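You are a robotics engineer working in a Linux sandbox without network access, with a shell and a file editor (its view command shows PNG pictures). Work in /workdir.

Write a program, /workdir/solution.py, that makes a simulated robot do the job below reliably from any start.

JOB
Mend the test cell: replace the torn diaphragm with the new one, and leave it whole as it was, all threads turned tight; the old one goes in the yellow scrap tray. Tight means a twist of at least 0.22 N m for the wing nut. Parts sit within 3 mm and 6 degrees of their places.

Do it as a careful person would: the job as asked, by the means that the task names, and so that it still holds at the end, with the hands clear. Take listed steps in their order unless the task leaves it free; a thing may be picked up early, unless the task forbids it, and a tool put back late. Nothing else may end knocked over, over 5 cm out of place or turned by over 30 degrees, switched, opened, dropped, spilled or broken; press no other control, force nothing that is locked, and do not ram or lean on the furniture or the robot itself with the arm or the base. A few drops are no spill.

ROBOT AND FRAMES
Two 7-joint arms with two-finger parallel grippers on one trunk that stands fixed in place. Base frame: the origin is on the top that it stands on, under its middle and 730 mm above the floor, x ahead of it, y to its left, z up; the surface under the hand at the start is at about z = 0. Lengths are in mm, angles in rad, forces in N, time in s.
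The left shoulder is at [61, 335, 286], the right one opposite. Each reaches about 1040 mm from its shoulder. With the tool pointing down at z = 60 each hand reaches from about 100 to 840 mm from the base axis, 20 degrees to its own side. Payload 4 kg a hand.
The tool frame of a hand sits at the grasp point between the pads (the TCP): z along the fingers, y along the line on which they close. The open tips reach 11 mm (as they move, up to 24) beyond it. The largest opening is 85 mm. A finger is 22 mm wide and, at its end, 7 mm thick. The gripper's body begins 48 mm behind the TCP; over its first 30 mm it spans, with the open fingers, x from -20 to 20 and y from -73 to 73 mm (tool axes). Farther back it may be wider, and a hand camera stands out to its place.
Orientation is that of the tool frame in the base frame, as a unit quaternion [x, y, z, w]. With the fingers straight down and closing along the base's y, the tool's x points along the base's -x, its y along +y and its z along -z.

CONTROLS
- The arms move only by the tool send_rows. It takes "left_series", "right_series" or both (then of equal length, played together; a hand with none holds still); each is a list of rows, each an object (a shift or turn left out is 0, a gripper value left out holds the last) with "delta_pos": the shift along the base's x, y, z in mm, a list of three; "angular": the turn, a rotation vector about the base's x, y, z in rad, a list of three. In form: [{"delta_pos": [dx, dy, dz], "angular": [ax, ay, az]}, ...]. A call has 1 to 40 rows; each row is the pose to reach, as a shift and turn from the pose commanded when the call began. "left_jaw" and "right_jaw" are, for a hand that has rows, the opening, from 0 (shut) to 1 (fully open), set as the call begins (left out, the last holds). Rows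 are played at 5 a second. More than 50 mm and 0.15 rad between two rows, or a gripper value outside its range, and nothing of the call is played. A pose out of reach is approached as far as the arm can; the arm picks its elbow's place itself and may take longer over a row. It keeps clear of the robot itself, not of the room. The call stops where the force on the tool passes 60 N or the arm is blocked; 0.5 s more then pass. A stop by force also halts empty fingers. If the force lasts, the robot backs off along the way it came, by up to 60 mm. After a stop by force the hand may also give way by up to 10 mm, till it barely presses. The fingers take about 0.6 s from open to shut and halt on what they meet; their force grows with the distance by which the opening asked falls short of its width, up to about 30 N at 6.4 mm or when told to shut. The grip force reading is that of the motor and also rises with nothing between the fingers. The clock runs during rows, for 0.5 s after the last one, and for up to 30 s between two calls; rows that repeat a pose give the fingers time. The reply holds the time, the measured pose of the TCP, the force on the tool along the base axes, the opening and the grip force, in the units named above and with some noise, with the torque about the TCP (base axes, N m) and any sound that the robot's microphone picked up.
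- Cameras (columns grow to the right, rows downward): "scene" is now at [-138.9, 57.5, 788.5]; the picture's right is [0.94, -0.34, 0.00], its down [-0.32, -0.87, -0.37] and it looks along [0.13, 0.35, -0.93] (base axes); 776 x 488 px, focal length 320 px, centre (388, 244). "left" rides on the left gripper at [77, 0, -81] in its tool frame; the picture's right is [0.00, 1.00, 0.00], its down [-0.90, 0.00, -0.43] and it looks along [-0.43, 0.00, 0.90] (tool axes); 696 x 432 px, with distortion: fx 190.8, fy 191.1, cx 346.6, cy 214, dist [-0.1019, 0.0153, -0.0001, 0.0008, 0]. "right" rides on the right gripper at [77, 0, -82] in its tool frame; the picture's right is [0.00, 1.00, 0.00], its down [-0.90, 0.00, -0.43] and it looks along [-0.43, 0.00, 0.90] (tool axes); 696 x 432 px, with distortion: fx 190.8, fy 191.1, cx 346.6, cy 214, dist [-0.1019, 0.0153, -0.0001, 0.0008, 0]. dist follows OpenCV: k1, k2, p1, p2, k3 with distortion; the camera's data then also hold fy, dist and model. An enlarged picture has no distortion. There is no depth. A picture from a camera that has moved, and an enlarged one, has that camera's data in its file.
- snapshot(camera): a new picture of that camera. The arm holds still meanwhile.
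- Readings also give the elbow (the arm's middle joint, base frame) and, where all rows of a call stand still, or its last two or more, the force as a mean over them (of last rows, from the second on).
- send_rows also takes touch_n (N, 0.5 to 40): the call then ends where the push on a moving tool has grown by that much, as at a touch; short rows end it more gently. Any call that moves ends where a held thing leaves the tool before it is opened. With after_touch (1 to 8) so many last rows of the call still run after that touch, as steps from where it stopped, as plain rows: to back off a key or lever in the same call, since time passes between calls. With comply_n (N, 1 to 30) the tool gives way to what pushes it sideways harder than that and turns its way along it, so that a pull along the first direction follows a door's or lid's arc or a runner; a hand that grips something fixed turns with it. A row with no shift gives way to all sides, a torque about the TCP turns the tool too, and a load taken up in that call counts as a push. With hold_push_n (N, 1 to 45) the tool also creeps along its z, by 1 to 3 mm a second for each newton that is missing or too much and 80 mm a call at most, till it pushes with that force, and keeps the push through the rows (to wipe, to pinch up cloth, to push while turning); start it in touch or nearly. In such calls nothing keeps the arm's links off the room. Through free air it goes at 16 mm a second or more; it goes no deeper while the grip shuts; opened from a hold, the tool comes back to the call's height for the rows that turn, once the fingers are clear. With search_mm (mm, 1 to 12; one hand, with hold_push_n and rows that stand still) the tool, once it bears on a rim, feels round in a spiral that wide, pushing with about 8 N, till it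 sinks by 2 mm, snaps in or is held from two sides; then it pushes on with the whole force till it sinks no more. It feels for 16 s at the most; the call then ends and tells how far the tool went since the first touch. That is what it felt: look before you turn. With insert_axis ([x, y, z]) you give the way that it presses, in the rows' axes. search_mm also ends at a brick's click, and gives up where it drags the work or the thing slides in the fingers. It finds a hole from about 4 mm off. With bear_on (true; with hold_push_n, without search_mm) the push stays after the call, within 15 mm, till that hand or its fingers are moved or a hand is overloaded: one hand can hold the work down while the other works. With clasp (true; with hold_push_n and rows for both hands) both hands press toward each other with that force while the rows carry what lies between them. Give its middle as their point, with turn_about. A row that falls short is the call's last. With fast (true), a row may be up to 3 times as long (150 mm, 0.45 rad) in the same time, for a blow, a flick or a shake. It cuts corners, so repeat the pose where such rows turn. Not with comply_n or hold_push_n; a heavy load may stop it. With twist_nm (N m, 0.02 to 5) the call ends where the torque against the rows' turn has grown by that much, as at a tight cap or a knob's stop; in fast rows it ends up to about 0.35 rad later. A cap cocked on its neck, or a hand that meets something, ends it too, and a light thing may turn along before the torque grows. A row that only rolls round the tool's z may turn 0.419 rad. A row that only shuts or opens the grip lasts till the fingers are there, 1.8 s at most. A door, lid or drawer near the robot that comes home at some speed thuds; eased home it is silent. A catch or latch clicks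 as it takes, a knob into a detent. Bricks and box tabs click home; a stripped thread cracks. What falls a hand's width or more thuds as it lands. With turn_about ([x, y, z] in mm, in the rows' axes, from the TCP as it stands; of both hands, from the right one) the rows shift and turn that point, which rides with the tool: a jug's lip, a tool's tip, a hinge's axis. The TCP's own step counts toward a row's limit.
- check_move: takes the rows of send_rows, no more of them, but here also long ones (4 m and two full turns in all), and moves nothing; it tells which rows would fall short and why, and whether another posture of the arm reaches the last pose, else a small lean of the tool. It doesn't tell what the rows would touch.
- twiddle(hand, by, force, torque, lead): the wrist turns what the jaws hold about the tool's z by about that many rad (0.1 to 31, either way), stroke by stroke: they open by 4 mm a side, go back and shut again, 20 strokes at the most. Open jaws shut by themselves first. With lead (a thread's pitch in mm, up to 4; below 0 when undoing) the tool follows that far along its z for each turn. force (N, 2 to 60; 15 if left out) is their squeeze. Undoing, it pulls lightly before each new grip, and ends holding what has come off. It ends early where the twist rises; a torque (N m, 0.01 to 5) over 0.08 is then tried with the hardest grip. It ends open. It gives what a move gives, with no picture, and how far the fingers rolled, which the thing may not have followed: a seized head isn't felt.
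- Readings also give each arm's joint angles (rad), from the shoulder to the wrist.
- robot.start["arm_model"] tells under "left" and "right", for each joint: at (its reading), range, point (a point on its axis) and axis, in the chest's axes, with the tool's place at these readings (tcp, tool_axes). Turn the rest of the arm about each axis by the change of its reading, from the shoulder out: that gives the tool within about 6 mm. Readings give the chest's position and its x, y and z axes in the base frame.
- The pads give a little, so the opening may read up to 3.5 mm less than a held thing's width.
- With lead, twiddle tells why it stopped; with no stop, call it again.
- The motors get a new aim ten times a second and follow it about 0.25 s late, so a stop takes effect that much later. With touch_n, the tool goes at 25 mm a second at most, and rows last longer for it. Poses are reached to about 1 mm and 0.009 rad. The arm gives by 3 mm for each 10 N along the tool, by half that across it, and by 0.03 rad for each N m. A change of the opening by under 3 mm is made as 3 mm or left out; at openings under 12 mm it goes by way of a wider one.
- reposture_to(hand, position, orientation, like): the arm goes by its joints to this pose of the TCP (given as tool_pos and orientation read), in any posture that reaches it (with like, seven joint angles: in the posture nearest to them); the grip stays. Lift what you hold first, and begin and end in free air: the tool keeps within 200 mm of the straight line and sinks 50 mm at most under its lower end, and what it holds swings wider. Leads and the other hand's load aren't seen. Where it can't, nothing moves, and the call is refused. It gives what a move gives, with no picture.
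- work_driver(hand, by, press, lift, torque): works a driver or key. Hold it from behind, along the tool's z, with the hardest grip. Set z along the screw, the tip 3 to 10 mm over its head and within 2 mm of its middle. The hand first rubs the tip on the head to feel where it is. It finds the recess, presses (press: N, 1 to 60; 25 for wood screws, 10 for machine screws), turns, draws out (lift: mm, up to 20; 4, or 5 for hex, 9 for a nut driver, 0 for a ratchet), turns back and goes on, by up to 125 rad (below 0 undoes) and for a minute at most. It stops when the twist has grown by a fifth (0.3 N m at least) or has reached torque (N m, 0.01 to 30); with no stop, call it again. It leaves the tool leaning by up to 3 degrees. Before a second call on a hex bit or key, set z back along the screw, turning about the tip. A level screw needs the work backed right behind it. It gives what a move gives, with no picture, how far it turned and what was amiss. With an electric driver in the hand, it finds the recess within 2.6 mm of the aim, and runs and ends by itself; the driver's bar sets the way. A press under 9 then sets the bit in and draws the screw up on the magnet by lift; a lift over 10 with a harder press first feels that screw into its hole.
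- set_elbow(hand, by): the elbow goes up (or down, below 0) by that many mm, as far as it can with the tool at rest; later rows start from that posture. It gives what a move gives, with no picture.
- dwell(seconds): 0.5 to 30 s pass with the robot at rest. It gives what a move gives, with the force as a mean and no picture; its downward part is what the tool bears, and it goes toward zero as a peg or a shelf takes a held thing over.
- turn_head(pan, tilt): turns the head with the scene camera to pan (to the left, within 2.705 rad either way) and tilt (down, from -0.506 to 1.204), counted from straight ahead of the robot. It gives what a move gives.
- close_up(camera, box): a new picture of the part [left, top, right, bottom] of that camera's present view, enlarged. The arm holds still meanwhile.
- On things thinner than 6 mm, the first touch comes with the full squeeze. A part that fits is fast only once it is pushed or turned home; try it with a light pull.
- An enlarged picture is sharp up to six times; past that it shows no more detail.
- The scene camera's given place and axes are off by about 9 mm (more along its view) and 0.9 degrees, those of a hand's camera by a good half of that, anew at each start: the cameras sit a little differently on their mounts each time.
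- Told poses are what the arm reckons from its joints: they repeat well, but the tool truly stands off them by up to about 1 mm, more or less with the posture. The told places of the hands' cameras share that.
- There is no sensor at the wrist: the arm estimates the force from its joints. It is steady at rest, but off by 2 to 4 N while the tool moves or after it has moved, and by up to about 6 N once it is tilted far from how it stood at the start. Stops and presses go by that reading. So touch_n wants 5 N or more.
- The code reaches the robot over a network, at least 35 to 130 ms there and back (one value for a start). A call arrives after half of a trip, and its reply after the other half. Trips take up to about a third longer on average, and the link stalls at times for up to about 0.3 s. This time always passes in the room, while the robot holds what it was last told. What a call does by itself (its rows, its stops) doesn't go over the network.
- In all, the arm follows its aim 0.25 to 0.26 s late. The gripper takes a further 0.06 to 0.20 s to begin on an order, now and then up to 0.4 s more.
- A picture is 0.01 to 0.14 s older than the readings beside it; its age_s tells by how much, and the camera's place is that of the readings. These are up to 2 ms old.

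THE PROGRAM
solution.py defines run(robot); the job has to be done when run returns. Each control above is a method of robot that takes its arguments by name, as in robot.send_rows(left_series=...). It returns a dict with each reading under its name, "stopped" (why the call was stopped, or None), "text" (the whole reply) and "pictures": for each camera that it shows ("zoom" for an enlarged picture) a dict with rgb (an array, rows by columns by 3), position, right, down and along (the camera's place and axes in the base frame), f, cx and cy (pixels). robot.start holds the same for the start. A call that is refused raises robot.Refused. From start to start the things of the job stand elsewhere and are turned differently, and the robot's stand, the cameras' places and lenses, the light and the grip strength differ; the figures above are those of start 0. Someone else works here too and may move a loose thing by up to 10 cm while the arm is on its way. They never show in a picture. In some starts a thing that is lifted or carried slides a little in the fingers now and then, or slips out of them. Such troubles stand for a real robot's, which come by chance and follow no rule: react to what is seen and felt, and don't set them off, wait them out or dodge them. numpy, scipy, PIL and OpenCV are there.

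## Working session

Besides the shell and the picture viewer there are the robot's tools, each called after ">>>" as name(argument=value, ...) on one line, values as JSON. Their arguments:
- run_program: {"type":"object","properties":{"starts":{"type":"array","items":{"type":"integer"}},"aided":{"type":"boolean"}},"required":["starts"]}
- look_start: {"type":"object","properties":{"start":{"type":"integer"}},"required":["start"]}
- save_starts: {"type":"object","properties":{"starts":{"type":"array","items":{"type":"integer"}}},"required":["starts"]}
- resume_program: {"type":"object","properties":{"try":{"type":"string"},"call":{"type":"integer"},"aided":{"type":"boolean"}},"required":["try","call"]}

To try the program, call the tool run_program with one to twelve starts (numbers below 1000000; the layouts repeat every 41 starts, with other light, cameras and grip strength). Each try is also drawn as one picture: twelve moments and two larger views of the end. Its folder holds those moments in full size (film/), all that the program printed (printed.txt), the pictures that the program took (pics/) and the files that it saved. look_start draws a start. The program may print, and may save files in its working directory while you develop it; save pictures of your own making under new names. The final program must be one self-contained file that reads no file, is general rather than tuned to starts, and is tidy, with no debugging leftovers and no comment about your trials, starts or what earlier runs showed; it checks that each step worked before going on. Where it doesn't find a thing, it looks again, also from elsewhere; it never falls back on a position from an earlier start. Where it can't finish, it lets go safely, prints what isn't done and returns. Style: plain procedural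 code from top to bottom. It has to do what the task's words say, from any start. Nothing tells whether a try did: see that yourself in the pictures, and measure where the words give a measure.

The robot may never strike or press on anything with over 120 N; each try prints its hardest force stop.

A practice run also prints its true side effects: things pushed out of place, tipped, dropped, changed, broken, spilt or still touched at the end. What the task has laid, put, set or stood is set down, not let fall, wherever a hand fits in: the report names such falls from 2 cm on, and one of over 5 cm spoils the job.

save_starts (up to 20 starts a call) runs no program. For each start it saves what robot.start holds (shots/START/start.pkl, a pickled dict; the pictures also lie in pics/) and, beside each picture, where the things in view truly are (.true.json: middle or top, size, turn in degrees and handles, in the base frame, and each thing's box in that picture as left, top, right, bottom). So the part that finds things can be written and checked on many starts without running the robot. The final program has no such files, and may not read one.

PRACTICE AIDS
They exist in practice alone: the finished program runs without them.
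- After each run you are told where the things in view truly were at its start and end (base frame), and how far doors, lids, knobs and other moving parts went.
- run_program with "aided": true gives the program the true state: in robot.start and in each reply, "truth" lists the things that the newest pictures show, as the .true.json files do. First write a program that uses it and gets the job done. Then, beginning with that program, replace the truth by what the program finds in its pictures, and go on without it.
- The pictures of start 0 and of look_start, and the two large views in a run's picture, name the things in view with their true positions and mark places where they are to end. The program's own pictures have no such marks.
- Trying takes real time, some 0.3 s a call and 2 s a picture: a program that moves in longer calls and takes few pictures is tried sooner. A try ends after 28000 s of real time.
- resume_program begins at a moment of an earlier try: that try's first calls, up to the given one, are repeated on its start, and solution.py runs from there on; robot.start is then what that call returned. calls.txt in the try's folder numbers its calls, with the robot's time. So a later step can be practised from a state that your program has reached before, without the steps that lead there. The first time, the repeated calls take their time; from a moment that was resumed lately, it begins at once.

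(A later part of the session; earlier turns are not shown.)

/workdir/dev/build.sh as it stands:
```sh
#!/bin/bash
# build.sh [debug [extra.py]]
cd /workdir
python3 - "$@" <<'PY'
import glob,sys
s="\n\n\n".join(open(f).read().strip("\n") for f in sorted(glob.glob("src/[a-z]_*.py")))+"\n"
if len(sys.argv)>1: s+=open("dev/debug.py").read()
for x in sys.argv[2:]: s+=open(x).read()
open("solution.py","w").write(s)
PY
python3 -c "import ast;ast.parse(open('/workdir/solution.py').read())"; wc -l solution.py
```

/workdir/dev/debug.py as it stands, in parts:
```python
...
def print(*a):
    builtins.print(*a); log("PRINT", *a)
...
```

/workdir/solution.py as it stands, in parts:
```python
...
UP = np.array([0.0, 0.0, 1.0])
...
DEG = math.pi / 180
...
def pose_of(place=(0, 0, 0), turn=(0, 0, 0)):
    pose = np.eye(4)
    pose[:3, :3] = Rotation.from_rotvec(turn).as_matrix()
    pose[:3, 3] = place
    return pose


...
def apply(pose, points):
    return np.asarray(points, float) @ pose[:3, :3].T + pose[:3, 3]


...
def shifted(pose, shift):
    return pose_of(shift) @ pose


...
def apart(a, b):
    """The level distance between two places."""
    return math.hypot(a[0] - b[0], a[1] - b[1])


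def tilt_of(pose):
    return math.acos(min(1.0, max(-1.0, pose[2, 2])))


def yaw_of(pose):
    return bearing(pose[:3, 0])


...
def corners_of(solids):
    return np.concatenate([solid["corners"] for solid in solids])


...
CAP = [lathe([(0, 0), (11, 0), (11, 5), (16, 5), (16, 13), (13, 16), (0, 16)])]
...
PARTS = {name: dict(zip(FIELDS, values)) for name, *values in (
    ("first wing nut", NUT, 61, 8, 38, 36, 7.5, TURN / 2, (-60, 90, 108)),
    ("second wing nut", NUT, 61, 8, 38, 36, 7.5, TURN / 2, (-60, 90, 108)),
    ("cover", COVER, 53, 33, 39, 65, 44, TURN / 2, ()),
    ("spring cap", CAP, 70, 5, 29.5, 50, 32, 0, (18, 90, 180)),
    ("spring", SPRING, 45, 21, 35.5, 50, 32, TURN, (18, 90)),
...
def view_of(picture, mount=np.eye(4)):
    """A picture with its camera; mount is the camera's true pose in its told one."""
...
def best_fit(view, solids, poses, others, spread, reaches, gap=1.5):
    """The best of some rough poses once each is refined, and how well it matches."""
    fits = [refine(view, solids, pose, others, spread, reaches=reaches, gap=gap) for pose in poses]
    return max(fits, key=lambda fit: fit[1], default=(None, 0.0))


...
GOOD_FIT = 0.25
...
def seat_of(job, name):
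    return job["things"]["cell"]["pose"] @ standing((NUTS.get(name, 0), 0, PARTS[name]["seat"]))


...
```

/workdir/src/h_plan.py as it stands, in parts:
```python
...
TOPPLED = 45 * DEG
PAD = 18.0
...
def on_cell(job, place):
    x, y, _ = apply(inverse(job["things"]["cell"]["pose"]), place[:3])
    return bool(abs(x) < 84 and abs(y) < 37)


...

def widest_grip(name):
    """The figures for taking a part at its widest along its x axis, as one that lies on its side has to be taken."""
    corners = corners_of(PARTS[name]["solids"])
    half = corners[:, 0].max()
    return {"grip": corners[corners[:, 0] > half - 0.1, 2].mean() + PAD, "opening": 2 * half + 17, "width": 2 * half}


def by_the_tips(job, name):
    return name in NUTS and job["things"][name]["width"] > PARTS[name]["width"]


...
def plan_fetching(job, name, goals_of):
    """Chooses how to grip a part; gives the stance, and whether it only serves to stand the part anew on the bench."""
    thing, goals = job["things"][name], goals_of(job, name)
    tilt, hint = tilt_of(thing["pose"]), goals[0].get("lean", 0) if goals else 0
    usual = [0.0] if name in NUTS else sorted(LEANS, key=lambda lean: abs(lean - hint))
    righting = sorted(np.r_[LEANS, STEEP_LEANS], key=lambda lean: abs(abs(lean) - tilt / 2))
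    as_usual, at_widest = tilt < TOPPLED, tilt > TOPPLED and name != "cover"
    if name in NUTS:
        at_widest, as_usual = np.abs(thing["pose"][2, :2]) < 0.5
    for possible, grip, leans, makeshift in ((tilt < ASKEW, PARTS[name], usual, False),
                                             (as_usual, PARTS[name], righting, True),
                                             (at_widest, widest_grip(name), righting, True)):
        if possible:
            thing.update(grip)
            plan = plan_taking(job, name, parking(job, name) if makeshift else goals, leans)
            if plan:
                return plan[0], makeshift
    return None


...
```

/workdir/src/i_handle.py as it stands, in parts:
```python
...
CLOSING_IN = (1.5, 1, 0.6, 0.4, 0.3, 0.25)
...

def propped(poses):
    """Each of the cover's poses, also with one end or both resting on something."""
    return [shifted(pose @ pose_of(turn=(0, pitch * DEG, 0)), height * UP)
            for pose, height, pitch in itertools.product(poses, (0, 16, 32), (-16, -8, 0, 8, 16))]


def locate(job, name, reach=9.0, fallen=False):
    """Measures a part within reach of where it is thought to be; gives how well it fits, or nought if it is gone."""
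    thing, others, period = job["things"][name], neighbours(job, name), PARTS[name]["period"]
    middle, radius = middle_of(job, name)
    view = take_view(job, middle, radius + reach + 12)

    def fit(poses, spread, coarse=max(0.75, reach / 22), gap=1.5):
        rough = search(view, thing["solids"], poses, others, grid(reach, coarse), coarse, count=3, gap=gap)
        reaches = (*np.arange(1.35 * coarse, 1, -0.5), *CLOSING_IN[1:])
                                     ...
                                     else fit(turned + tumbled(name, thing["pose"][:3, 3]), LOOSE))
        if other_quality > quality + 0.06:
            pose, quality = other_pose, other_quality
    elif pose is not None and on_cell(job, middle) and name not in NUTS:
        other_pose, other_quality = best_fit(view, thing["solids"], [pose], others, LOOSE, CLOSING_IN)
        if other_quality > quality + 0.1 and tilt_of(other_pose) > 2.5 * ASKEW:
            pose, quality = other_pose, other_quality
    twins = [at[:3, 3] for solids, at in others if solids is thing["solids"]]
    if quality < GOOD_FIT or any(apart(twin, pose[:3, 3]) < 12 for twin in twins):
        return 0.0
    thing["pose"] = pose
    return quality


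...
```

```bash
cd /workdir; python3 - <<'E'
p='src/i_handle.py'; s=open(p).read()
old=s[s.index("def propped("):s.index("def locate(job")]
new='''def propped(poses):
    """Each of the cover's poses, also with one end or both resting on something, and on a long edge."""
    ways = [*itertools.product((0, 16, 32), (0,), (-16, -8, 0, 8, 16)), (30, 105, 0), (30, -105, 0)]
    return [shifted(pose @ pose_of(turn=(roll * DEG, pitch * DEG, 0)), height * UP)
            for pose in poses for height, roll, pitch in ways]


def cap_shows(job, view):
    """Whether the spring cap is in plain view in the cell, whose body else looks much like the cover."""
    return best_fit(view, CAP, [seat_of(job, "spring cap")], [], [2, 2, 0, 0, 0, 0], (3, 2, *CLOSING_IN))[1] > 0.45


'''
s=s.replace(old,new)
old='''    if quality < GOOD_FIT or any(apart(twin, pose[:3, 3]) < 12 for twin in twins):
        return 0.0
'''
new='''    if quality < GOOD_FIT or any(apart(twin, pose[:3, 3]) < 12 for twin in twins):
        return 0.0
    if fallen and name == "cover" and on_cell(job, pose[:3, 3]) and cap_shows(job, view):
        return 0.0
'''
assert old in s; s=s.replace(old,new); open(p,'w').write(s)
p='src/h_plan.py'; s=open(p).read()
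old=s[s.index("def widest_grip("):s.index("def by_the_tips(")]
new='''def lying_grip(name):
    """The figures for taking a part that lies on its side: at its widest, or the cover by the end of its boss."""
    if name == "cover":
        return {"grip": 30 + PAD}
    corners = corners_of(PARTS[name]["solids"])
    half = corners[:, 0].max()
    return {"grip": corners[corners[:, 0] > half - 0.1, 2].mean() + PAD, "opening": 2 * half + 17, "width": 2 * half}


'''
s=s.replace(old,new).replace("widest_grip(name)","lying_grip(name)").replace('tilt < TOPPLED, tilt > TOPPLED and name != "cover"','tilt < TOPPLED, tilt > TOPPLED').replace("at_widest","as_lying")
open(p,'w').write(s)
E
dev/build.sh; cat > dev/cap.py <<'E'
import glob,pickle,sys,cv2,numpy as np,json
exec(open('/workdir/solution.py').read())
np.set_printoptions(precision=1,suppress=True)
def capq(job,v): return best_fit(v, CAP, [seat_of(job, "spring cap")], [], [2, 2, 0, 0, 0, 0], (3, 2, *CLOSING_IN))[1]
out={True:[],False:[]}
for d in ('054_start275','055_start275'):
  for f in sorted(glob.glob(f'/workdir/runs/{d}/v*_locate.pkl')):
    p=pickle.load(open(f,'rb'))
    if p['args'][0]!='cover': continue
    v=p['view']; v['rgb']=cv2.imdecode(v['rgb'],1); job=p['state']; pose=job['things']['cover']['pose']
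    T=[t for t in p['truth'] or [] if t['name']=='cell cover']
    if on_cell(job,pose[:3,3]) and T:
        on=on_cell(job,np.array(T[0]['centre']))
        if on or len(p['args'])>1: out[on].append(round(capq(job,v),2))
print('cover on cell',out[True]); print('cover off',out[False])
cell,mount,q=pickle.load(open('/tmp/m302.pkl','rb')); D='/workdir/runs/053_start302/pics/'
def pic(n):
    p=json.load(open(D+n+'.json')); p['rgb']=cv2.imread(D+n+'.png')[...,::-1].copy(); return p
print('302',[round(capq({'things':{'cell':{'pose':cell}}},view_of(pic('%03d_zoom'%n),mount)),2) for n in (276,281,291,301,310,321,331,341,351)])
E
cat > dev/lie.py <<'E'
import glob,pickle,sys,cv2,numpy as np
exec(open('/workdir/solution.py').read())
np.set_printoptions(precision=1,suppress=True)
for n in sys.argv[1:]:
    p=pickle.load(open(f'/workdir/runs/054_start275/v0{n}_locate.pkl','rb')); v=p['view']; v['rgb']=cv2.imdecode(v['rgb'],1); job=p['state']
    take_view=lambda *a:v
    q=locate(job,'cover',45,fallen=True); pose=job['things']['cover']['pose']
    print(n,round(q,2),apply(pose,19*UP),round(yaw_of(pose)/DEG),round(tilt_of(pose)/DEG),flush=True)
E
(python3 dev/cap.py; python3 dev/lie.py 637) > /tmp/a.txt & python3 dev/lie.py 593 617 627; wait; cat /tmp/a.txt
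```

```text
1799 solution.py
593 0.55 [ 37.7 192.3  25.2] 57 105
617 0.54 [ 37.9 192.3  25.6] 57 105
627 0.63 [ 37.6 192.5  27.2] 59 107
cover on cell [0.1, 0.09, 0.07, 0.07, 0.08, 0.08, 0.08, 0.07, 0.07]
cover off [0.27, 0.55, 0.56, 0.48, 0.45, 0.6, 0.55, 0.55, 0.29, 0.53, 0.58, 0.51, 0.53]
302 [0.05, 0.1, 0.07, 0.06, 0.09, 0.08, 0.07, 0.06, 0.01]
637 0.52 [ 37.3 190.3  21.6] 58 102
```

```bash
cd /workdir; sed -i 's/(3, 2, \*CLOSING_IN))\[1\] > 0.45/(3, 2, *CLOSING_IN))[1] > GOOD_FIT/' src/i_handle.py; python3 - <<'E'
p='/workdir/src/i_handle.py'; s=open(p).read()
old=s[s.index('    return best_fit(view, CAP'):s.index("def locate(job")]
new='''    quality = best_fit(view, CAP, [seat_of(job, "spring cap")], [], [2, 2, 0, 0, 0, 0], (3, 2, *CLOSING_IN))[1]
    return quality > GOOD_FIT


'''
open(p,'w').write(s.replace(old,new))
E
awk 'length>120' src/*.py; python3 dev/res.py 047_start275 483 483 "seen(job); _S['limit']=760; drop(job,'cover',8,5,0)" 048_start275 843 843 "seen(job); _S['limit']=1250; trial(job,'cover',take=30,put=42); seat_cover(job)"
```

```text
2035 solution.py
```

>>> resume_program(try="047_start275", call=483, aided=true)

```text
start 275: the program ran to its end; ended at 910 s after 142 calls; force stops 0; side effects: none; picture: runs/056_start275/film.png
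truly, at the start (base frame, mm): new diaphragm middle [31.0, 178.0, 10.0], turned 30.0 degrees; clamp ring middle [156.0, 156.0, 46.0], turned -135.0 degrees; cell cover middle [156.0, 156.0, 72.0], turned -135.0 degrees; wing nut middle [204.0, 204.0, 75.0], turned -135.0 degrees; wing nut middle [107.0, 107.0, 75.0], turned -135.0 degrees; yellow scrap tray top [322.0, 279.0, 4.0], turned -135.0 degrees; leaflet middle [367.0, 38.0, 133.0], turned -128.0 degrees; air hose middle [388.0, 586.0, 3.0]; hose plug middle [440.0, 669.0, 8.0], turned 122.0 degrees; hose plug middle [471.0, 638.0, 8.0], turned -19.0 degrees; hose plug middle [511.0, 598.0, 8.0], turned 103.0 degrees; air hose middle [459.0, 516.0, 3.0]; hose plug middle [542.0, 567.0, 8.0], turned -32.0 degrees; scrap tray middle [322.0, 279.0, 14.0], turned -135.0 degrees
truly, at the end (base frame, mm): cell cover middle [156.0, 156.0, 72.0], turned -135.0 degrees; wing nut middle [145.0, 46.0, 14.0], turned -45.0 degrees; wing nut middle [242.0, 318.0, 14.0], turned -15.0 degrees; torn diaphragm middle [323.0, 278.0, 14.0], turned -151.0 degrees; yellow scrap tray top [322.0, 279.0, 4.0], turned -135.0 degrees; leaflet middle [367.0, 38.0, 133.0], turned -128.0 degrees; scrap tray middle [322.0, 279.0, 14.0], turned -135.0 degrees; hose plug middle [440.0, 669.0, 8.0], turned 122.0 degrees
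The cover has slipped out of the fingers.
RECOVERED cover 8 5 0 in 226 s
```

```bash
cd /workdir; grep -v -E "CHK|measure_" runs/056_start275/log.txt | cut -c1-210 | sed -n 14,100p
```

```text
     #493 send3 t690 [-62.5 160.5 138.5] az75.2 F [0.0, 0.8, -3.7] Tz -0.01 o 44.1 e582 j3 -0.86 j7 -1.03  
  < pick ['cover', 'seat'] #493 True  checks 2 cpu 0.8
  > bring ['cover', 'seat'] #493
     #495 send6 t692 [156.3 155.4 137.4] az44.9 F [-0.8, 0.7, -3.0] Tz 0.07 o 44.1 e596 j3 -0.78 j7 -1.06  
     #496 send1 t692 [158.3 164.2 137.9] az45.0 F [0.5, 0.2, -2.8] Tz 0.06 o 44.1 e592 j3 -0.77 j7 -1.05  
     #497 send5 t694 [158.  164.3 137.6] az45.0 F [0.6, -0.6, -0.5] Tz -0.01 o 65.5 e592 j3 -0.77 j7 -1.06  
   PRINT The cover has slipped out of the fingers.
  < bring ['cover', 'seat'] #497 False  checks 1 cpu 0.0
  > carry ['cover', 'parking'] #497
   > pick ['cover', 'parking'] #497
      #499 send1 t695 [159.  164.1 150.8] az44.9 F [-1.0, 1.2, -1.5] Tz -0.18 o 65.5 e597 j3 -0.78 j7 -1.04  
      #500 send3 t696 [119.3 118.9 239.8] az43.9 F [-0.1, -0.4, -0.5] Tz 0.11 o 85.1 e647 j3 -0.88 j7 -1.06  
      #501 TRUTH cell cover [98.0, 207.0, 19.0] yaw -135.0 tilt 0
    < strays ['cover'] #501 True [] checks 0 cpu 0.2
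    < locate ['cover'] #502 0.0 q [0.37, 0.38, 0.26, 0.41, 0.42, 0.38, 0.6] at [156.07 153.9   53.  ] err [ 58.07 -53.1   53.  ] yaw 45.0 true -135.0 tilt 0/0.0 checks 0 cpu 33.6
      #504 send2 t728 [ 45.8  74.4 240. ] az52.8 F [0.0, -0.4, -0.2] Tz -0.05 o 85.1 e666 j3 -0.97 j7 -1.09  
      #505 TRUTH stud cap [-219.0, -66.0, 12.0] yaw -125.0 tilt 0
      #505 TRUTH blanking plug [-266.0, -113.0, 12.0] yaw -138.0 tilt 0
    < strays ['cover'] #505 True [] checks 0 cpu 0.2
    < locate ['cover'] #506 0.0 q [0.45, 0.41, 0.45, 0.55, 0.55, 0.54, 0.61] at [156.07 153.9   53.  ] err [ 58.07 -53.1   53.  ] yaw 45.0 true -135.0 tilt 0/0.0 checks 0 cpu 31.3
      #508 send3 t759 [ 84.3 197.2 239.6] az49.0 F [1.1, -0.2, -0.9] Tz -0.07 o 85.1 e605 j3 -0.85 j7 -1.05  
    < strays ['cover'] #509 True [array([ 90., 212.])] checks 0 cpu 0.2
    < locate ['cover'] #510 0.0 q [0.31, 0.26, 0.3, 0.43, 0.44, 0.44, 0.48] at [156.07 153.9   53.  ] err [ 58.07 -53.1   53.  ] yaw 45.0 true -135.0 tilt 0/0.0 checks 0 cpu 34.8
    < locate ['cover'] #511 0.629 q [0.63, 0.43, 0.63, 0.3, 0.51, 0.42] at [ 99.07 205.24   0.  ] err [ 1.07 -1.76  0.  ] yaw 45.2 true -135.0 tilt 0/0.0 checks 0 cpu 32.3
    < plan_taking ['cover'] #527 (array([ 96.56, 205.24,  40.08,   0.  ,   0.14]), array([-65.3 , 159.72,  40.08,   0.52,   0.14]))  checks 16 cpu 0.2
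      #528 send7 t825 [ 96.6 204.4 142.6] az0.3 F [-0.2, 0.6, 1.2] Tz 0.05 o 65.2 e444 j3 -1.50 j7 -2.38  
    < locate ['cover'] #529 0.629 q [0.63, 0.31, 0.47] at [ 98.85 205.65   0.  ] err [ 0.85 -1.35  0.  ] yaw 45.3 true -135.0 tilt 0/0.0 checks 0 cpu 1.3
      #530 send2 t827 [ 95.3 205.7  70. ] az0.3 F [0.3, -1.2, -0.6] Tz -0.02 o 65.2 e400 j3 -1.45 j7 -2.42  
      #531 send2 t828 [ 96.7 205.3  59.7] az-0.2 F [1.9, -0.4, 0.7] Tz 0.07 o 65.2 e395 j3 -1.43 j7 -2.44 {'touch_n': 12} 
      #532 send4 t829 [ 96.3 206.3  40. ] az-0.1 F [0.3, -0.8, 0.4] Tz -0.02 o 65.2 e385 j3 -1.40 j7 -2.44 {'touch_n': 12} 
      #533 send3 t831 [ 96.5 206.3  40.1] az-0.1 F [0.7, -1.0, 0.3] Tz -0.06 o 43.5 e385 j3 -1.40 j7 -2.44  
    < note_grip ['cover'] #534 False in hand [-3.27 -0.   40.04] n263 checks 0 cpu 0.2
      #535 send3 t832 [ 96.5 205.5 142.7] az-0.2 F [0.5, 0.8, -1.9] Tz -0.07 o 43.5 e442 j3 -1.51 j7 -2.39  
   < pick ['cover', 'parking'] #535 True  checks 19 cpu 135.7
   > bring ['cover', 'parking'] #535
    > over_cell ['cover'] #564
       #566 send2 t837 [155.3 154.2 142.3] az0.1 F [0.2, -0.1, -1.7] Tz 0.05 o 43.5 e448 j3 -1.56 j7 -2.37  
       #567 send6 t839 [156.3 154.1 142.5] az43.3 F [0.4, -0.2, -1.9] Tz -0.17 o 43.5 e430 j3 -1.66 j7 -1.67  
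       #568 send3 t840 [156.7 153.9 240.9] az43.4 F [0.4, -0.5, -3.1] Tz -0.01 o 43.5 e495 j3 -1.72 j7 -1.56  
       #569 repo0 t844 [156.6 154.3 241. ] az43.6 F [0.2, -0.6, -2.8] Tz -0.27 o 43.5 e659 j3 -0.61 j7 -0.98  
    < over_cell ['cover'] #569 False  checks 1 cpu 0.0
      #571 send6 t845 [-65.6 159.3 240.8] az29.5 F [1.5, 0.0, -2.5] Tz 0.27 o 43.5 e645 j3 -0.53 j7 -1.67  
      #572 send3 t846 [-65.  159.7 142.5] az29.8 F [0.2, -0.5, -2.2] Tz -0.08 o 43.5 e618 j3 -0.50 j7 -1.78  
    > lower_onto [] #572
       #573 TRUTH square bung [-315.0, -67.0, 9.0] yaw -136.0 tilt 0
       #574 send2 t848 [-65.5 159.9  59.6] az29.7 F [0.2, 0.3, -2.3] Tz -0.07 o 43.5 e584 j3 -0.42 j7 -1.86  
       #575 send2 t849 [-64.3 159.8  53.2] az29.3 F [0.0, -0.5, -2.9] Tz 0.1 o 43.5 e582 j3 -0.41 j7 -1.87 {'touch_n': 12} 
       #576 send2 t850 [-65.2 159.7  46.5] az29.7 F [-0.3, -0.5, -2.1] Tz 0.01 o 43.5 e578 j3 -0.41 j7 -1.87 {'touch_n': 12} 
       #577 send9 t853 [-65.7 160.2  40.4] az29.7 F [0.0, 0.1, -2.3] Tz -0.03 o 43.5 e574 j3 -0.40 j7 -1.87 {'touch_n': 6} stopped in row 8 (right hand): the force on the tool changed by as much as was asked; t
    < lower_onto [] #577 True off goal [-0.54  0.23  0.29] checks 0 cpu 0.8
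   < bring ['cover', 'parking'] #577 [-63.13 160.97   0.  ]  checks 31 cpu 2.7
   > release ['cover'] #577
      #578 send3 t854 [-65.7 160.2  40.4] az29.7 F [-0.1, -0.1, -0.1] Tz -0.01 o 65.5 e574 j3 -0.40 j7 -1.87  
      #579 send3 t856 [-65.8 160.1 141.5] az29.8 F [-0.3, -0.8, -0.2] Tz 0.03 o 65.5 e619 j3 -0.47 j7 -1.76  
    < locate ['cover'] #580 0.611 q [0.61, 0.61, 0.43] at [-63.67 160.92   0.  ] err [ 1.33 -1.08  0.  ] yaw 75.1 true -105.0 tilt 0/0.0 checks 0 cpu 0.7
   < release ['cover'] #580 True  checks 0 cpu 0.7
  < carry ['cover', 'parking'] #580 False  checks 50 cpu 139.0
  > carry ['spring cap', 'seat'] #580
   > pick ['spring cap', 'seat'] #580
    < plan_taking ['spring cap'] #582 (array([156.71, 153.27,  99.5 ,   0.79,   0.  ]), array([156.07, 153.9 ,  99.5 ,   0.79,   0.  ]))  checks 2 cpu 0.0
      #583 send6 t859 [155.8 153.4 142.5] az44.5 F [0.6, 0.7, -0.7] Tz -0.03 o 49.6 e614 j3 -0.61 j7 -0.97  
      #584 send1 t860 [157.1 152.8 134.2] az45.4 F [-0.4, -0.5, -0.4] Tz 0.02 o 49.6 e608 j3 -0.63 j7 -0.97  
    < locate ['spring cap'] #585 0.747 q [0.75, 0.34, 0.3, 0.76] at [157.09 152.48  70.  ] err [ 0.09 -1.52 -0.  ] yaw 45.6 true -133.0 tilt 0/0.0 checks 0 cpu 0.3
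      #586 send1 t861 [157.2 152.9 129.2] az44.9 F [1.2, -0.2, 0.1] Tz 0.0 o 49.6 e607 j3 -0.63 j7 -0.99  
      #587 send2 t862 [157.1 152.5 118.8] az45.0 F [0.1, 1.0, -0.3] Tz 0.25 o 49.6 e603 j3 -0.62 j7 -0.99 {'touch_n': 12} 
      #588 send4 t864 [157.3 152.8 100.3] az45.0 F [0.3, 0.1, 0.3] Tz 0.12 o 49.6 e596 j3 -0.60 j7 -1.00 {'touch_n': 12} 
      #589 send3 t866 [157.7 151.8 100.3] az45.0 F [-0.2, 0.9, -0.2] Tz -0.08 o 31.9 e597 j3 -0.60 j7 -1.00  
    < note_grip ['spring cap'] #590 False in hand [ 0.06  0.   30.3 ] n126 checks 0 cpu 0.1
      #591 send1 t867 [158.  151.8 135.2] az44.9 F [-0.7, 0.5, -1.1] Tz 0.0 o 31.9 e610 j3 -0.62 j7 -0.97  
   < pick ['spring cap', 'seat'] #591 True  checks 2 cpu 0.4
   > bring ['spring cap', 'seat'] #591
      #593 send1 t868 [156.  154.9 135.4] az45.0 F [-0.7, -0.5, -0.8] Tz 0.05 o 31.9 e609 j3 -0.62 j7 -0.98  
    > lower_onto [] #593
       #595 send1 t868 [155.4 153.7 124.8] az45.0 F [0.4, 0.1, 0.7] Tz -0.07 o 31.9 e607 j3 -0.62 j7 -0.98  
       #596 send2 t870 [156.6 154.  118.2] az45.0 F [-0.1, -0.7, -0.3] Tz -0.01 o 31.9 e604 j3 -0.61 j7 -0.98 {'touch_n': 12} 
       #597 send2 t870 [156.2 153.8 110.7] az45.0 F [0.1, 0.3, 0.5] Tz 0.05 o 31.9 e600 j3 -0.60 j7 -0.99 {'touch_n': 12} 
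       #598 send11 t873 [155.4 153.9 100.4] az45.0 F [0.8, 0.3, 0.4] Tz 0.01 o 31.9 e596 j3 -0.59 j7 -1.00 {'touch_n': 6} stopped in row 11 (right hand): the force on the tool changed by as much as was asked; t
    < lower_onto [] #598 True off goal [-0.52 -0.04  0.1 ] checks 0 cpu 0.1
   < bring ['spring cap', 'seat'] #598 [156.07 153.9   70.  ]  checks 1 cpu 0.1
   > release ['spring cap'] #598
      #599 send3 t875 [155.4 154.  100.4] az45.0 F [1.0, 0.6, -0.7] Tz 0.01 o 50.4 e596 j3 -0.59 j7 -1.00  
      #600 send1 t876 [155.9 153.3 134.9] az44.9 F [-0.1, -0.3, -1.1] Tz 0.01 o 50.4 e610 j3 -0.61 j7 -0.96  
    < locate ['spring cap'] #601 0.757 q [0.76, 0.34, 0.28, 0.77] at [154.89 152.81  70.  ] err [-0.11 -2.19  0.  ] yaw 45.6 true -133.0 tilt 0/0.0 checks 0 cpu 0.3
   < release ['spring cap'] #601 True  checks 0 cpu 0.3
  < carry ['spring cap', 'seat'] #601 False  checks 3 cpu 0.8
  > pick ['cover', 'seat'] #601
   < plan_taking ['cover'] #603 (array([-63.67, 160.92,  39.  ,   1.31,   0.  ]), array([156.07, 153.9 ,  92.  ,   0.78,  -0.  ]))  checks 2 cpu 0.0
```

>>> resume_program(try="048_start275", call=843, aided=true)

```text
start 275: the program ran to its end; ended at 948 s after 99 calls; force stops 0; side effects: none; picture: runs/057_start275/film.png
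truly, at the start (base frame, mm): new diaphragm middle [31.0, 178.0, 10.0], turned 30.0 degrees; clamp ring middle [156.0, 156.0, 46.0], turned -135.0 degrees; cell cover middle [156.0, 156.0, 72.0], turned -135.0 degrees; wing nut middle [204.0, 204.0, 75.0], turned -135.0 degrees; wing nut middle [107.0, 107.0, 75.0], turned -135.0 degrees; yellow scrap tray top [322.0, 279.0, 4.0], turned -135.0 degrees; leaflet middle [367.0, 38.0, 133.0], turned -128.0 degrees; air hose middle [388.0, 586.0, 3.0]; hose plug middle [440.0, 669.0, 8.0], turned 122.0 degrees; hose plug middle [471.0, 638.0, 8.0], turned -19.0 degrees; hose plug middle [511.0, 598.0, 8.0], turned 103.0 degrees; air hose middle [459.0, 516.0, 3.0]; hose plug middle [542.0, 567.0, 8.0], turned -32.0 degrees; scrap tray middle [322.0, 279.0, 14.0], turned -135.0 degrees
truly, at the end (base frame, mm): clamp ring middle [156.0, 156.0, 46.0], turned -136.0 degrees; cell cover middle [156.0, 155.0, 72.0], turned -135.0 degrees; wing nut middle [145.0, 46.0, 14.0], turned -45.0 degrees; wing nut middle [242.0, 318.0, 14.0], turned -15.0 degrees; torn diaphragm middle [323.0, 278.0, 14.0], turned -151.0 degrees; yellow scrap tray top [322.0, 279.0, 4.0], turned -135.0 degrees; leaflet middle [367.0, 38.0, 133.0], turned -128.0 degrees; scrap tray middle [322.0, 279.0, 14.0], turned -135.0 degrees; hose plug middle [440.0, 669.0, 8.0], turned 122.0 degrees
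RECOVERED cover
SEATED heading 45 awkward None
```

```bash
cd /workdir; grep -E "####|TRUTH cell|PRINT|< locate|< plan_taking|note_grip" runs/057_start275/log.txt | cut -c1-210; python3 dev/res.py 054_start275 587 587 "seen(job); _S['limit']=850; job['things']['cover']['lost']=True; carry(job,'cover',parking); print('RIGHTED'); seat_cover(job)"
```

```text
 ######## TOPPLE cover 30 42 0
  < plan_taking ['cover'] #853 (array([-110.98,  109.24,   41.09,    3.14,    0.52]), array([-54.13, 161.  ,  41.09,   3.15,   0.52]))  checks 10 cpu 0.1
  < locate ['cover'] #856 0.641 q [0.64, 0.64, 0.48] at [-120.06  109.      0.  ] err [ 0.94 -2.    0.  ] yaw 74.8 true -105.0 tilt 0/0.0 checks 0 cpu 0.6
  < note_grip ['cover'] #861 False in hand [-12.88   0.    40.31] n323 checks 0 cpu 0.1
     #866 TRUTH cell cover [-46.0, 159.0, 145.0] yaw 75.0 tilt 72
     #873 TRUTH cell cover [-81.0, 168.0, 19.0] yaw 76.0 tilt 0
  < locate ['cover'] #873 0.0 q [0.21, 0.17, 0.15] at [-63.39 161.17   0.  ] err [17.61 -6.83  0.  ] yaw -105.1 true 76.0 tilt 0/0.0 checks 0 cpu 0.7
 ######## RECOVER cover
   < locate ['cover'] #880 0.606 q [0.61, 0.61, 0.32, 0.54, 0.61, 0.39] at [-80.4  167.12   0.  ] err [ 0.6  -0.88  0.  ] yaw -103.9 true 76.0 tilt 0/0.0 checks 0 cpu 18.6
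   < locate ['cover'] #881 0.547 q [0.44, 0.4, 0.23, 0.54, 0.55, 0.36] at [-80.07 167.09   3.46] err [0.11 0.43 3.4 ] yaw -103.9 true 76.0 tilt 0/4.7 checks 0 cpu 20.1
   < plan_taking ['cover'] #883 (array([-80.4 , 167.12,  39.  ,   1.31,   0.  ]), array([-63.13, 160.97,  39.  ,   1.29,   0.  ]))  checks 2 cpu 0.0
   < locate ['cover'] #885 0.611 q [0.61, 0.61, 0.36] at [-80.42 166.74  -0.  ] err [ 0.58 -1.26 -0.  ] yaw -103.7 true 76.0 tilt 0/0.0 checks 0 cpu 0.6
   < note_grip ['cover'] #890 False in hand [ 0.39  0.   39.5 ] n246 checks 0 cpu 0.1
      #901 TRUTH cell cover [-64.0, 164.0, 19.0] yaw 75.0 tilt 0
   < locate ['cover'] #901 0.622 q [0.62, 0.62, 0.37] at [-62.77 162.24   0.  ] err [ 1.23 -1.76  0.  ] yaw -105.0 true 75.0 tilt 0/0.0 checks 0 cpu 0.6
 PRINT RECOVERED cover
 ######## SEAT
   < plan_taking ['cover'] #920 (array([-60.35, 162.89,  40.08,   0.26,  -0.14]), array([153.65, 154.55,  93.08,   2.88,  -0.14]))  checks 19 cpu 0.2
   < locate ['cover'] #923 0.361 q [0.36, 0.36, 0.3] at [-62.66 162.2    0.  ] err [ 1.34 -1.8   0.  ] yaw -106.2 true 75.0 tilt 0/0.0 checks 0 cpu 0.6
   < note_grip ['cover'] #928 False in hand [ 2.69  0.   40.11] n355 checks 0 cpu 0.1
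      #940 TRUTH cell cover [156.0, 155.0, 72.0] yaw -135.0 tilt 0
   < locate ['cover'] #940 0.676 q [0.68, 0.46, 0.38, 0.68] at [156.57 153.61  53.  ] err [ 0.57 -1.39  0.  ] yaw 45.1 true -135.0 tilt 0/0.0 checks 0 cpu 1.4
 PRINT SEATED heading 45 awkward None
2035 solution.py
```

>>> resume_program(try="054_start275", call=587, aided=true)

```text
start 275: the program ran to its end; ended at 1007 s after 66 calls; force stops 0; side effects: none; picture: runs/058_start275/film.png
truly, at the start (base frame, mm): new diaphragm middle [31.0, 178.0, 10.0], turned 30.0 degrees; clamp ring middle [156.0, 156.0, 46.0], turned -135.0 degrees; cell cover middle [156.0, 156.0, 72.0], turned -135.0 degrees; wing nut middle [204.0, 204.0, 75.0], turned -135.0 degrees; wing nut middle [107.0, 107.0, 75.0], turned -135.0 degrees; yellow scrap tray top [322.0, 279.0, 4.0], turned -135.0 degrees; leaflet middle [367.0, 38.0, 133.0], turned -128.0 degrees; air hose middle [388.0, 586.0, 3.0]; hose plug middle [440.0, 669.0, 8.0], turned 122.0 degrees; hose plug middle [471.0, 638.0, 8.0], turned -19.0 degrees; hose plug middle [511.0, 598.0, 8.0], turned 103.0 degrees; air hose middle [459.0, 516.0, 3.0]; hose plug middle [542.0, 567.0, 8.0], turned -32.0 degrees; scrap tray middle [322.0, 279.0, 14.0], turned -135.0 degrees
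truly, at the end (base frame, mm): cell cover middle [155.0, 155.0, 72.0], turned -135.0 degrees; wing nut middle [145.0, 46.0, 14.0], turned -45.0 degrees; wing nut middle [242.0, 318.0, 14.0], turned -15.0 degrees; torn diaphragm middle [323.0, 278.0, 14.0], turned -151.0 degrees; yellow scrap tray top [322.0, 279.0, 4.0], turned -135.0 degrees; leaflet middle [367.0, 38.0, 133.0], turned -128.0 degrees; scrap tray middle [322.0, 279.0, 14.0], turned -135.0 degrees; hose plug middle [440.0, 669.0, 8.0], turned 122.0 degrees
The cover has slipped out of the fingers.
RIGHTED
SEATED heading 45 awkward None
```

```bash
cd /workdir; grep -v -E "CHK" runs/058_start275/log.txt | cut -c1-230 | sed -n 1,90p
```

```text
 > carry ['cover', 'parking'] #587
  > pick ['cover', 'parking'] #587
     #589 send1 t846 [159.1 163.9 150.3] az44.5 F [1.2, 0.0, -0.6] Tz 0.13 o 65.5 e599 j3 -0.75 j7 -1.02  
     #590 send3 t847 [118.7 119.1 240. ] az44.0 F [0.8, 0.2, -0.4] Tz -0.15 o 85.1 e651 j3 -0.82 j7 -1.04  
     #591 TRUTH cell cover [37.0, 194.0, 25.0] yaw -123.0 tilt 105
     #591 TRUTH wing nut [242.0, 318.0, 14.0] yaw -15.0 tilt 0
     #591 TRUTH hose plug [440.0, 669.0, 8.0] yaw 122.0 tilt 90
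   < strays ['cover'] #591 True [array([ 30., 187.])] checks 0 cpu 0.3
   < locate ['cover'] #592 0.0 q [0.34, 0.24, 0.25, 0.36, 0.43, 0.4, 0.3] at [156.07 153.9   53.  ] err [119.07 -40.1   47.  ] yaw 44.9 true -123.0 tilt 105/0.0 checks 0 cpu 31.1
   < locate ['cover'] #593 0.56 q [0.17, 0.17, 0.16, 0.56, 0.31, 0.37] at [ 22.46 202.2   30.13] err [ 0.91 -1.75  0.31] yaw 57.3 true -123.0 tilt 105/104.7 checks 0 cpu 35.9
   < plan_taking ['cover'] #595 (array([ 55.76, 180.76,  42.37,   2.57,   0.63]), array([-59.52, 160.01,  54.43,  -0.26,  -0.73]))  checks 2 cpu 0.1
     #596 send15 t911 [ 56.2 181.  156.2] az146.9 F [-0.8, 0.2, -0.7] Tz 0.05 o 65.2 e477 j3 -1.41 j7 0.51  
   < locate ['cover'] #597 0.509 q [0.51, 0.48, 0.51] at [ 22.   202.08  29.72] err [ 0.47 -1.91  0.04] yaw 57.1 true -123.0 tilt 105/104.2 checks 0 cpu 0.5
     #598 send2 t912 [ 54.9 180.3  72.3] az147.0 F [1.0, -0.5, -1.3] Tz 0.18 o 65.2 e439 j3 -1.25 j7 0.47  
     #599 send3 t914 [ 56.1 181.1  62.2] az147.0 F [0.5, 1.0, -1.8] Tz 0.15 o 65.2 e432 j3 -1.23 j7 0.48 {'touch_n': 12} 
     #600 send5 t915 [ 54.9 180.3  41.9] az147.4 F [0.2, 0.5, -1.1] Tz 0.32 o 65.2 e424 j3 -1.18 j7 0.47 {'touch_n': 12} 
     #601 send3 t917 [ 55.2 180.3  42.2] az147.4 F [1.7, 0.1, -0.8] Tz 0.39 o 43.5 e424 j3 -1.18 j7 0.47  
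      #602 TRUTH blanking plug [-266.0, -113.0, 12.0] yaw -138.0 tilt 0
   < note_grip ['cover'] #602 False in hand [24.78  0.   33.44] n273 checks 0 cpu 0.1
     #603 send3 t918 [ 55.1 180.1 157. ] az147.2 F [1.1, 0.8, -2.2] Tz 0.05 o 0.0 e478 j3 -1.41 j7 0.51  stopped in row 3 (right hand): the held thing left the tool; the commanded pose is now the measured one
   PRINT The cover has slipped out of the fingers.
  < pick ['cover', 'parking'] #603 False  checks 3 cpu 70.5
  > pick ['cover', 'parking'] #603
   > over_cell ['cover'] #603
      #605 send6 t920 [156.  153.5 156.8] az147.1 F [0.8, 0.2, -0.9] Tz 0.09 o 0.0 e548 j3 -1.19 j7 0.50  
      #606 send14 t923 [156.1 154.  157.2] az43.8 F [1.2, 0.7, -0.8] Tz 0.0 o 0.0 e606 j3 -0.76 j7 -1.04  
   < over_cell ['cover'] #606 False  checks 1 cpu 0.0
     #608 send5 t926 [ -2.5 158.7 238.9] az59.2 F [1.0, -0.6, -1.3] Tz 0.14 o 85.1 e626 j3 -0.88 j7 -1.07  
     #609 TRUTH cell cover [25.0, 198.0, 19.0] yaw -121.0 tilt 0
     #609 TRUTH stud cap [-172.0, -113.0, 12.0] yaw -133.0 tilt 0
   < strays ['cover'] #609 True [] checks 0 cpu 0.2
   < locate ['cover'] #610 0.617 q [0.62, 0.62, 0.62, 0.47, 0.46, 0.62] at [ 25.38 196.72   0.  ] err [ 0.38 -1.28  0.  ] yaw 59.0 true -121.0 tilt 0/0.0 checks 0 cpu 28.8
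   < plan_taking ['cover'] #613 (array([ 25.38, 196.72,  39.  ,   0.26,   0.  ]), array([-63.13, 160.97,  39.  ,   0.54,   0.  ]))  checks 3 cpu 0.1
     #614 send6 t957 [ 24.6 196.9 137.8] az14.8 F [0.8, 0.0, -0.2] Tz 0.06 o 65.2 e591 j3 -0.61 j7 -1.74  
   < locate ['cover'] #615 0.503 q [0.5, 0.5, 0.22] at [ 25.6 196.5  -0. ] err [ 0.6 -1.5 -0. ] yaw 59.0 true -121.0 tilt 0/0.0 checks 0 cpu 1.8
     #616 send2 t960 [ 25.8 196.5  70.2] az14.9 F [1.2, 0.0, -0.3] Tz 0.1 o 65.2 e566 j3 -0.56 j7 -1.77  
     #617 send3 t962 [ 24.9 196.7  58.6] az15.5 F [0.7, 0.3, -0.5] Tz 0.08 o 65.2 e560 j3 -0.55 j7 -1.77 {'touch_n': 12} 
     #618 send4 t963 [ 25.7 196.3  39.3] az15.1 F [0.7, -0.3, -0.5] Tz 0.15 o 65.2 e553 j3 -0.52 j7 -1.80 {'touch_n': 12} 
     #619 send3 t965 [ 25.6 196.1  39.3] az15.1 F [0.2, -1.0, -0.8] Tz 0.12 o 43.5 e553 j3 -0.52 j7 -1.80  
   < note_grip ['cover'] #620 False in hand [-0.08  0.   39.3 ] n264 checks 0 cpu 0.2
     #621 send3 t966 [ 26.1 196.3 138.6] az14.5 F [-0.3, 0.8, -3.1] Tz -0.13 o 43.5 e594 j3 -0.60 j7 -1.74  
  < pick ['cover', 'parking'] #621 True  checks 5 cpu 32.4
  > bring ['cover', 'parking'] #621
     #623 send3 t969 [-63.2 160.7 137.6] az31.4 F [0.7, 1.0, -2.7] Tz 0.17 o 43.5 e599 j3 -0.69 j7 -1.69  
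   > lower_onto [] #623
    < measure_sag [] #624 False cover in hand [-0.08  0.   39.3 ] err [ 0.9  -0.12  0.3 ] yaw 75.4 true -105.0 tilt 0/0.4 checks 0 cpu 0.1
    < measure_twist [] #624 0.0  checks 0 cpu 1.2
      #625 send2 t971 [-63.1 161.3  59. ] az30.9 F [1.6, 1.6, -2.3] Tz -0.06 o 43.5 e567 j3 -0.60 j7 -1.75  
      #626 send2 t972 [-63.8 160.6  52.3] az31.2 F [0.4, 0.7, -2.9] Tz 0.15 o 43.5 e563 j3 -0.60 j7 -1.74 {'touch_n': 12} 
      #627 send2 t973 [-63.4 161.   45. ] az31.3 F [0.1, -0.1, -2.6] Tz 0.06 o 43.5 e561 j3 -0.58 j7 -1.76 {'touch_n': 12} 
      #628 send8 t975 [-63.  161.2  39.3] az31.2 F [0.6, 0.3, -2.4] Tz 0.16 o 43.5 e558 j3 -0.58 j7 -1.76 {'touch_n': 6} stopped in row 8 (right hand): the force on the tool changed by as much as was asked; the commanded pose now 
   < lower_onto [] #628 True off goal [ 0.07  0.44 -0.  ] checks 0 cpu 1.3
  < bring ['cover', 'parking'] #628 [-63.13 160.97   0.  ]  checks 1 cpu 2.6
  > release ['cover'] #628
     #629 send3 t976 [-63.6 161.   39.2] az30.9 F [1.1, -0.5, -1.5] Tz 0.1 o 65.5 e559 j3 -0.57 j7 -1.77  
     #630 send3 t978 [-62.8 161.3 138.4] az30.7 F [0.9, -0.1, -1.4] Tz -0.21 o 65.5 e603 j3 -0.64 j7 -1.68  
      #631 TRUTH cell cover [-64.0, 162.0, 19.0] yaw -105.0 tilt 0
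   < locate ['cover'] #631 0.499 q [0.46, 0.5, 0.29] at [-62.4  160.69   0.  ] err [ 1.6  -1.31  0.  ] yaw 74.9 true -105.0 tilt 0/0.0 checks 0 cpu 0.9
  < release ['cover'] #631 True  checks 0 cpu 0.9
 < carry ['cover', 'parking'] #631 False  checks 9 cpu 106.4
 PRINT RIGHTED
 ######## SEAT
 > carry ['cover', 'seat'] #631
  > pick ['cover', 'seat'] #631
   < plan_taking ['cover'] #633 (array([-62.4 , 160.69,  39.  ,   1.31,   0.  ]), array([156.07, 153.9 ,  92.  ,   0.79,  -0.  ]))  checks 2 cpu 0.1
     #634 send6 t980 [-62.8 160.8 137.9] az75.5 F [0.4, 0.7, -0.4] Tz -0.03 o 65.5 e584 j3 -0.84 j7 -1.01  
   < locate ['cover'] #635 0.64 q [0.64, 0.64, 0.38] at [-62.67 161.05   0.  ] err [ 1.33 -0.95  0.  ] yaw 75.0 true -105.0 tilt 0/0.0 checks 0 cpu 0.6
     #636 send2 t982 [-63.  160.8  68.9] az74.9 F [0.8, 0.6, 0.0] Tz 0.04 o 65.5 e553 j3 -0.78 j7 -1.09  
     #637 send2 t983 [-62.8 160.5  58.2] az74.9 F [0.7, 0.2, -1.6] Tz 0.01 o 65.5 e549 j3 -0.77 j7 -1.10 {'touch_n': 12} 
     #638 send4 t984 [-62.8 161.5  39.1] az74.9 F [1.2, 1.0, -0.4] Tz -0.02 o 65.5 e539 j3 -0.74 j7 -1.11 {'touch_n': 12} 
     #639 send3 t986 [-62.2 161.9  40.3] az74.9 F [-0.2, 0.6, -0.2] Tz 0.08 o 44.1 e540 j3 -0.74 j7 -1.11  
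   < note_grip ['cover'] #640 False in hand [-0.97  0.   40.3 ] n246 checks 0 cpu 0.1
     #641 send3 t987 [-62.1 161.7 137.5] az74.9 F [0.9, 0.1, -2.5] Tz -0.1 o 44.1 e581 j3 -0.85 j7 -1.02  
  < pick ['cover', 'seat'] #641 True  checks 2 cpu 0.8
  > bring ['cover', 'seat'] #641
     #643 send6 t989 [156.6 154.6 138.2] az44.9 F [0.0, 0.5, -2.5] Tz -0.22 o 44.1 e601 j3 -0.74 j7 -1.04  
   > lower_onto [] #643
    < measure_sag [] #644 False cover in hand [-0.97  0.   40.3 ] err [-0.07 -0.95 -0.1 ] yaw 45.1 true -135.0 tilt 0/0.3 checks 0 cpu 0.1
    < measure_twist [] #644 0.0  checks 0 cpu 0.9
      #645 send1 t991 [156.8 154.2 145.5] az45.0 F [0.6, 0.8, -3.4] Tz 0.0 o 44.1 e602 j3 -0.76 j7 -1.04  
      #646 send2 t992 [156.7 155.1 140. ] az44.9 F [0.3, -0.6, -2.6] Tz 0.09 o 44.1 e601 j3 -0.75 j7 -1.05 {'touch_n': 12} 
      #647 send2 t993 [156.6 154.7 131.6] az44.4 F [0.1, 0.1, -3.2] Tz 0.05 o 44.1 e597 j3 -0.75 j7 -1.06 {'touch_n': 12} 
      #648 send30 t999 [156.5 154.6  93. ] az44.4 F [0.8, 0.6, -2.8] Tz 0.15 o 44.1 e582 j3 -0.70 j7 -1.09 {'touch_n': 6} stopped in row 30 (right hand): the force on the tool changed by as much as was asked; the commanded pose no
   < lower_onto [] #648 True off goal [-0.34 -0.01 -0.3 ] checks 0 cpu 1.0
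  < bring ['cover', 'seat'] #648 [156.07 153.9   53.  ]  checks 1 cpu 1.1
  > release ['cover'] #648
     #649 send3 t1001 [156.5 154.6  93. ] az44.4 F [0.9, 0.1, -1.0] Tz 0.13 o 65.5 e582 j3 -0.70 j7 -1.09  
     #650 send2 t1002 [156.8 153.8 138.4] az44.4 F [0.6, 0.1, -1.7] Tz -0.02 o 65.5 e602 j3 -0.74 j7 -1.04  
      #651 TRUTH cell cover [155.0, 155.0, 72.0] yaw -135.0 tilt 0
   < locate ['cover'] #651 0.474 q [0.47, 0.46, 0.3, 0.48] at [155.91 153.71  53.  ] err [ 0.91 -1.29  0.  ] yaw 44.6 true -135.0 tilt 0/0.0 checks 0 cpu 1.5
```

```bash
cd /workdir; dev/build.sh debug; SLIP=0.03 MISS=0.1 timeout 550 python3 dev/mock.py 0 36 | tail -8 | cut -c1-200; grep -c -E "DEBUGERR|Traceback" /tmp/mk/log.txt; dev/build.sh; cp solution.py dev/solution_clean_059.py; cp -r src src_059; awk 'length>120' solution.py; diff dev/solution_clean_053.py solution.py
```

```text
1925 solution.py
0 558 127 3357 14.5
The piston has slipped out of the fingers.
The clamp ring has slipped out of the fingers.
The cover has slipped out of the fingers.
The second wing nut has slipped out of the fingers.
The second wing nut has slipped out of the fingers.
The test cell is mended and the torn diaphragm lies in the tray.
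36 595 110 3645 21.2
0
1800 solution.py
730c730
<         job["held"] = None
---
>         job.update(held=None, jolted=on_cell(job, tool_pose(job)[:3, 3]))
1057,1058c1057,1060
< def widest_grip(name):
<     """The figures for taking a part at its widest along its x axis, as one that lies on its side has to be taken."""
---
> def lying_grip(name):
>     """The figures for taking a part that lies on its side: at its widest, or the cover by the end of its boss."""
>     if name == "cover":
>         return {"grip": 30 + PAD}
1155c1157
<     as_usual, at_widest = tilt < TOPPLED, tilt > TOPPLED and name != "cover"
---
>     as_usual, as_lying = tilt < TOPPLED, tilt > TOPPLED
1157c1159
<         at_widest, as_usual = np.abs(thing["pose"][2, :2]) < 0.5
---
>         as_lying, as_usual = np.abs(thing["pose"][2, :2]) < 0.5
1160c1162
<                                              (at_widest, widest_grip(name), righting, True)):
---
>                                              (as_lying, lying_grip(name), righting, True)):
1265a1268,1280
> def propped(poses):
>     """Each of the cover's poses, also with one end or both resting on something, and on a long edge."""
>     ways = [*itertools.product((0, 16, 32), (0,), (-16, -8, 0, 8, 16)), (30, 105, 0), (30, -105, 0)]
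>     return [shifted(pose @ pose_of(turn=(roll * DEG, pitch * DEG, 0)), height * UP)
>             for pose in poses for height, roll, pitch in ways]
> 
> 
> def cap_shows(job, view):
>     """Whether the spring cap is in plain view in the cell, whose body else looks much like the cover."""
>     quality = best_fit(view, CAP, [seat_of(job, "spring cap")], [], [2, 2, 0, 0, 0, 0], (3, 2, *CLOSING_IN))[1]
>     return quality > GOOD_FIT
> 
> 
1270c1285
<     view, coarse = take_view(job, middle, radius + reach + 12), max(0.75, reach / 22)
---
>     view = take_view(job, middle, radius + reach + 12)
1272,1274c1287,1290
<     def fit(poses, spread):
<         rough = search(view, thing["solids"], poses, others, grid(reach, coarse), coarse, count=3, gap=1.5)
<         return best_fit(view, thing["solids"], rough, others, spread, (1.35 * coarse, 1, 0.6, 0.4, 0.3, 0.25))
---
>     def fit(poses, spread, coarse=max(0.75, reach / 22), gap=1.5):
>         rough = search(view, thing["solids"], poses, others, grid(reach, coarse), coarse, count=3, gap=gap)
>         reaches = (*np.arange(1.35 * coarse, 1, -0.5), *CLOSING_IN[1:])
>         return best_fit(view, thing["solids"], rough, others, spread, reaches)
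1283c1299,1300
<         other_pose, other_quality = fit(turned + tumbled(name, thing["pose"][:3, 3]), LOOSE)
---
>         other_pose, other_quality = (fit(propped(turned), 4 * np.array(LOOSE), 3.0, 4.0) if name == "cover"
>                                      else fit(turned + tumbled(name, thing["pose"][:3, 3]), LOOSE))
1292a1310,1311
>     if fallen and name == "cover" and on_cell(job, pose[:3, 3]) and cap_shows(job, view):
>         return 0.0
1506c1525,1527
<     """Moves a part onto one of its goals."""
---
>     """Moves a part onto one of its goals.
> 
>     If it drops on the cell on the way to its seat, it is taken off, and the part under it is set in anew."""
1507a1529
>         job["jolted"] = False
1512a1535,1537
>         if job["jolted"] and goals_of is seat and name in STACK:
>             carry(job, name, parking)
>             carry(job, (STACK + ["new diaphragm"])[STACK.index(name) + 1], seat)
```

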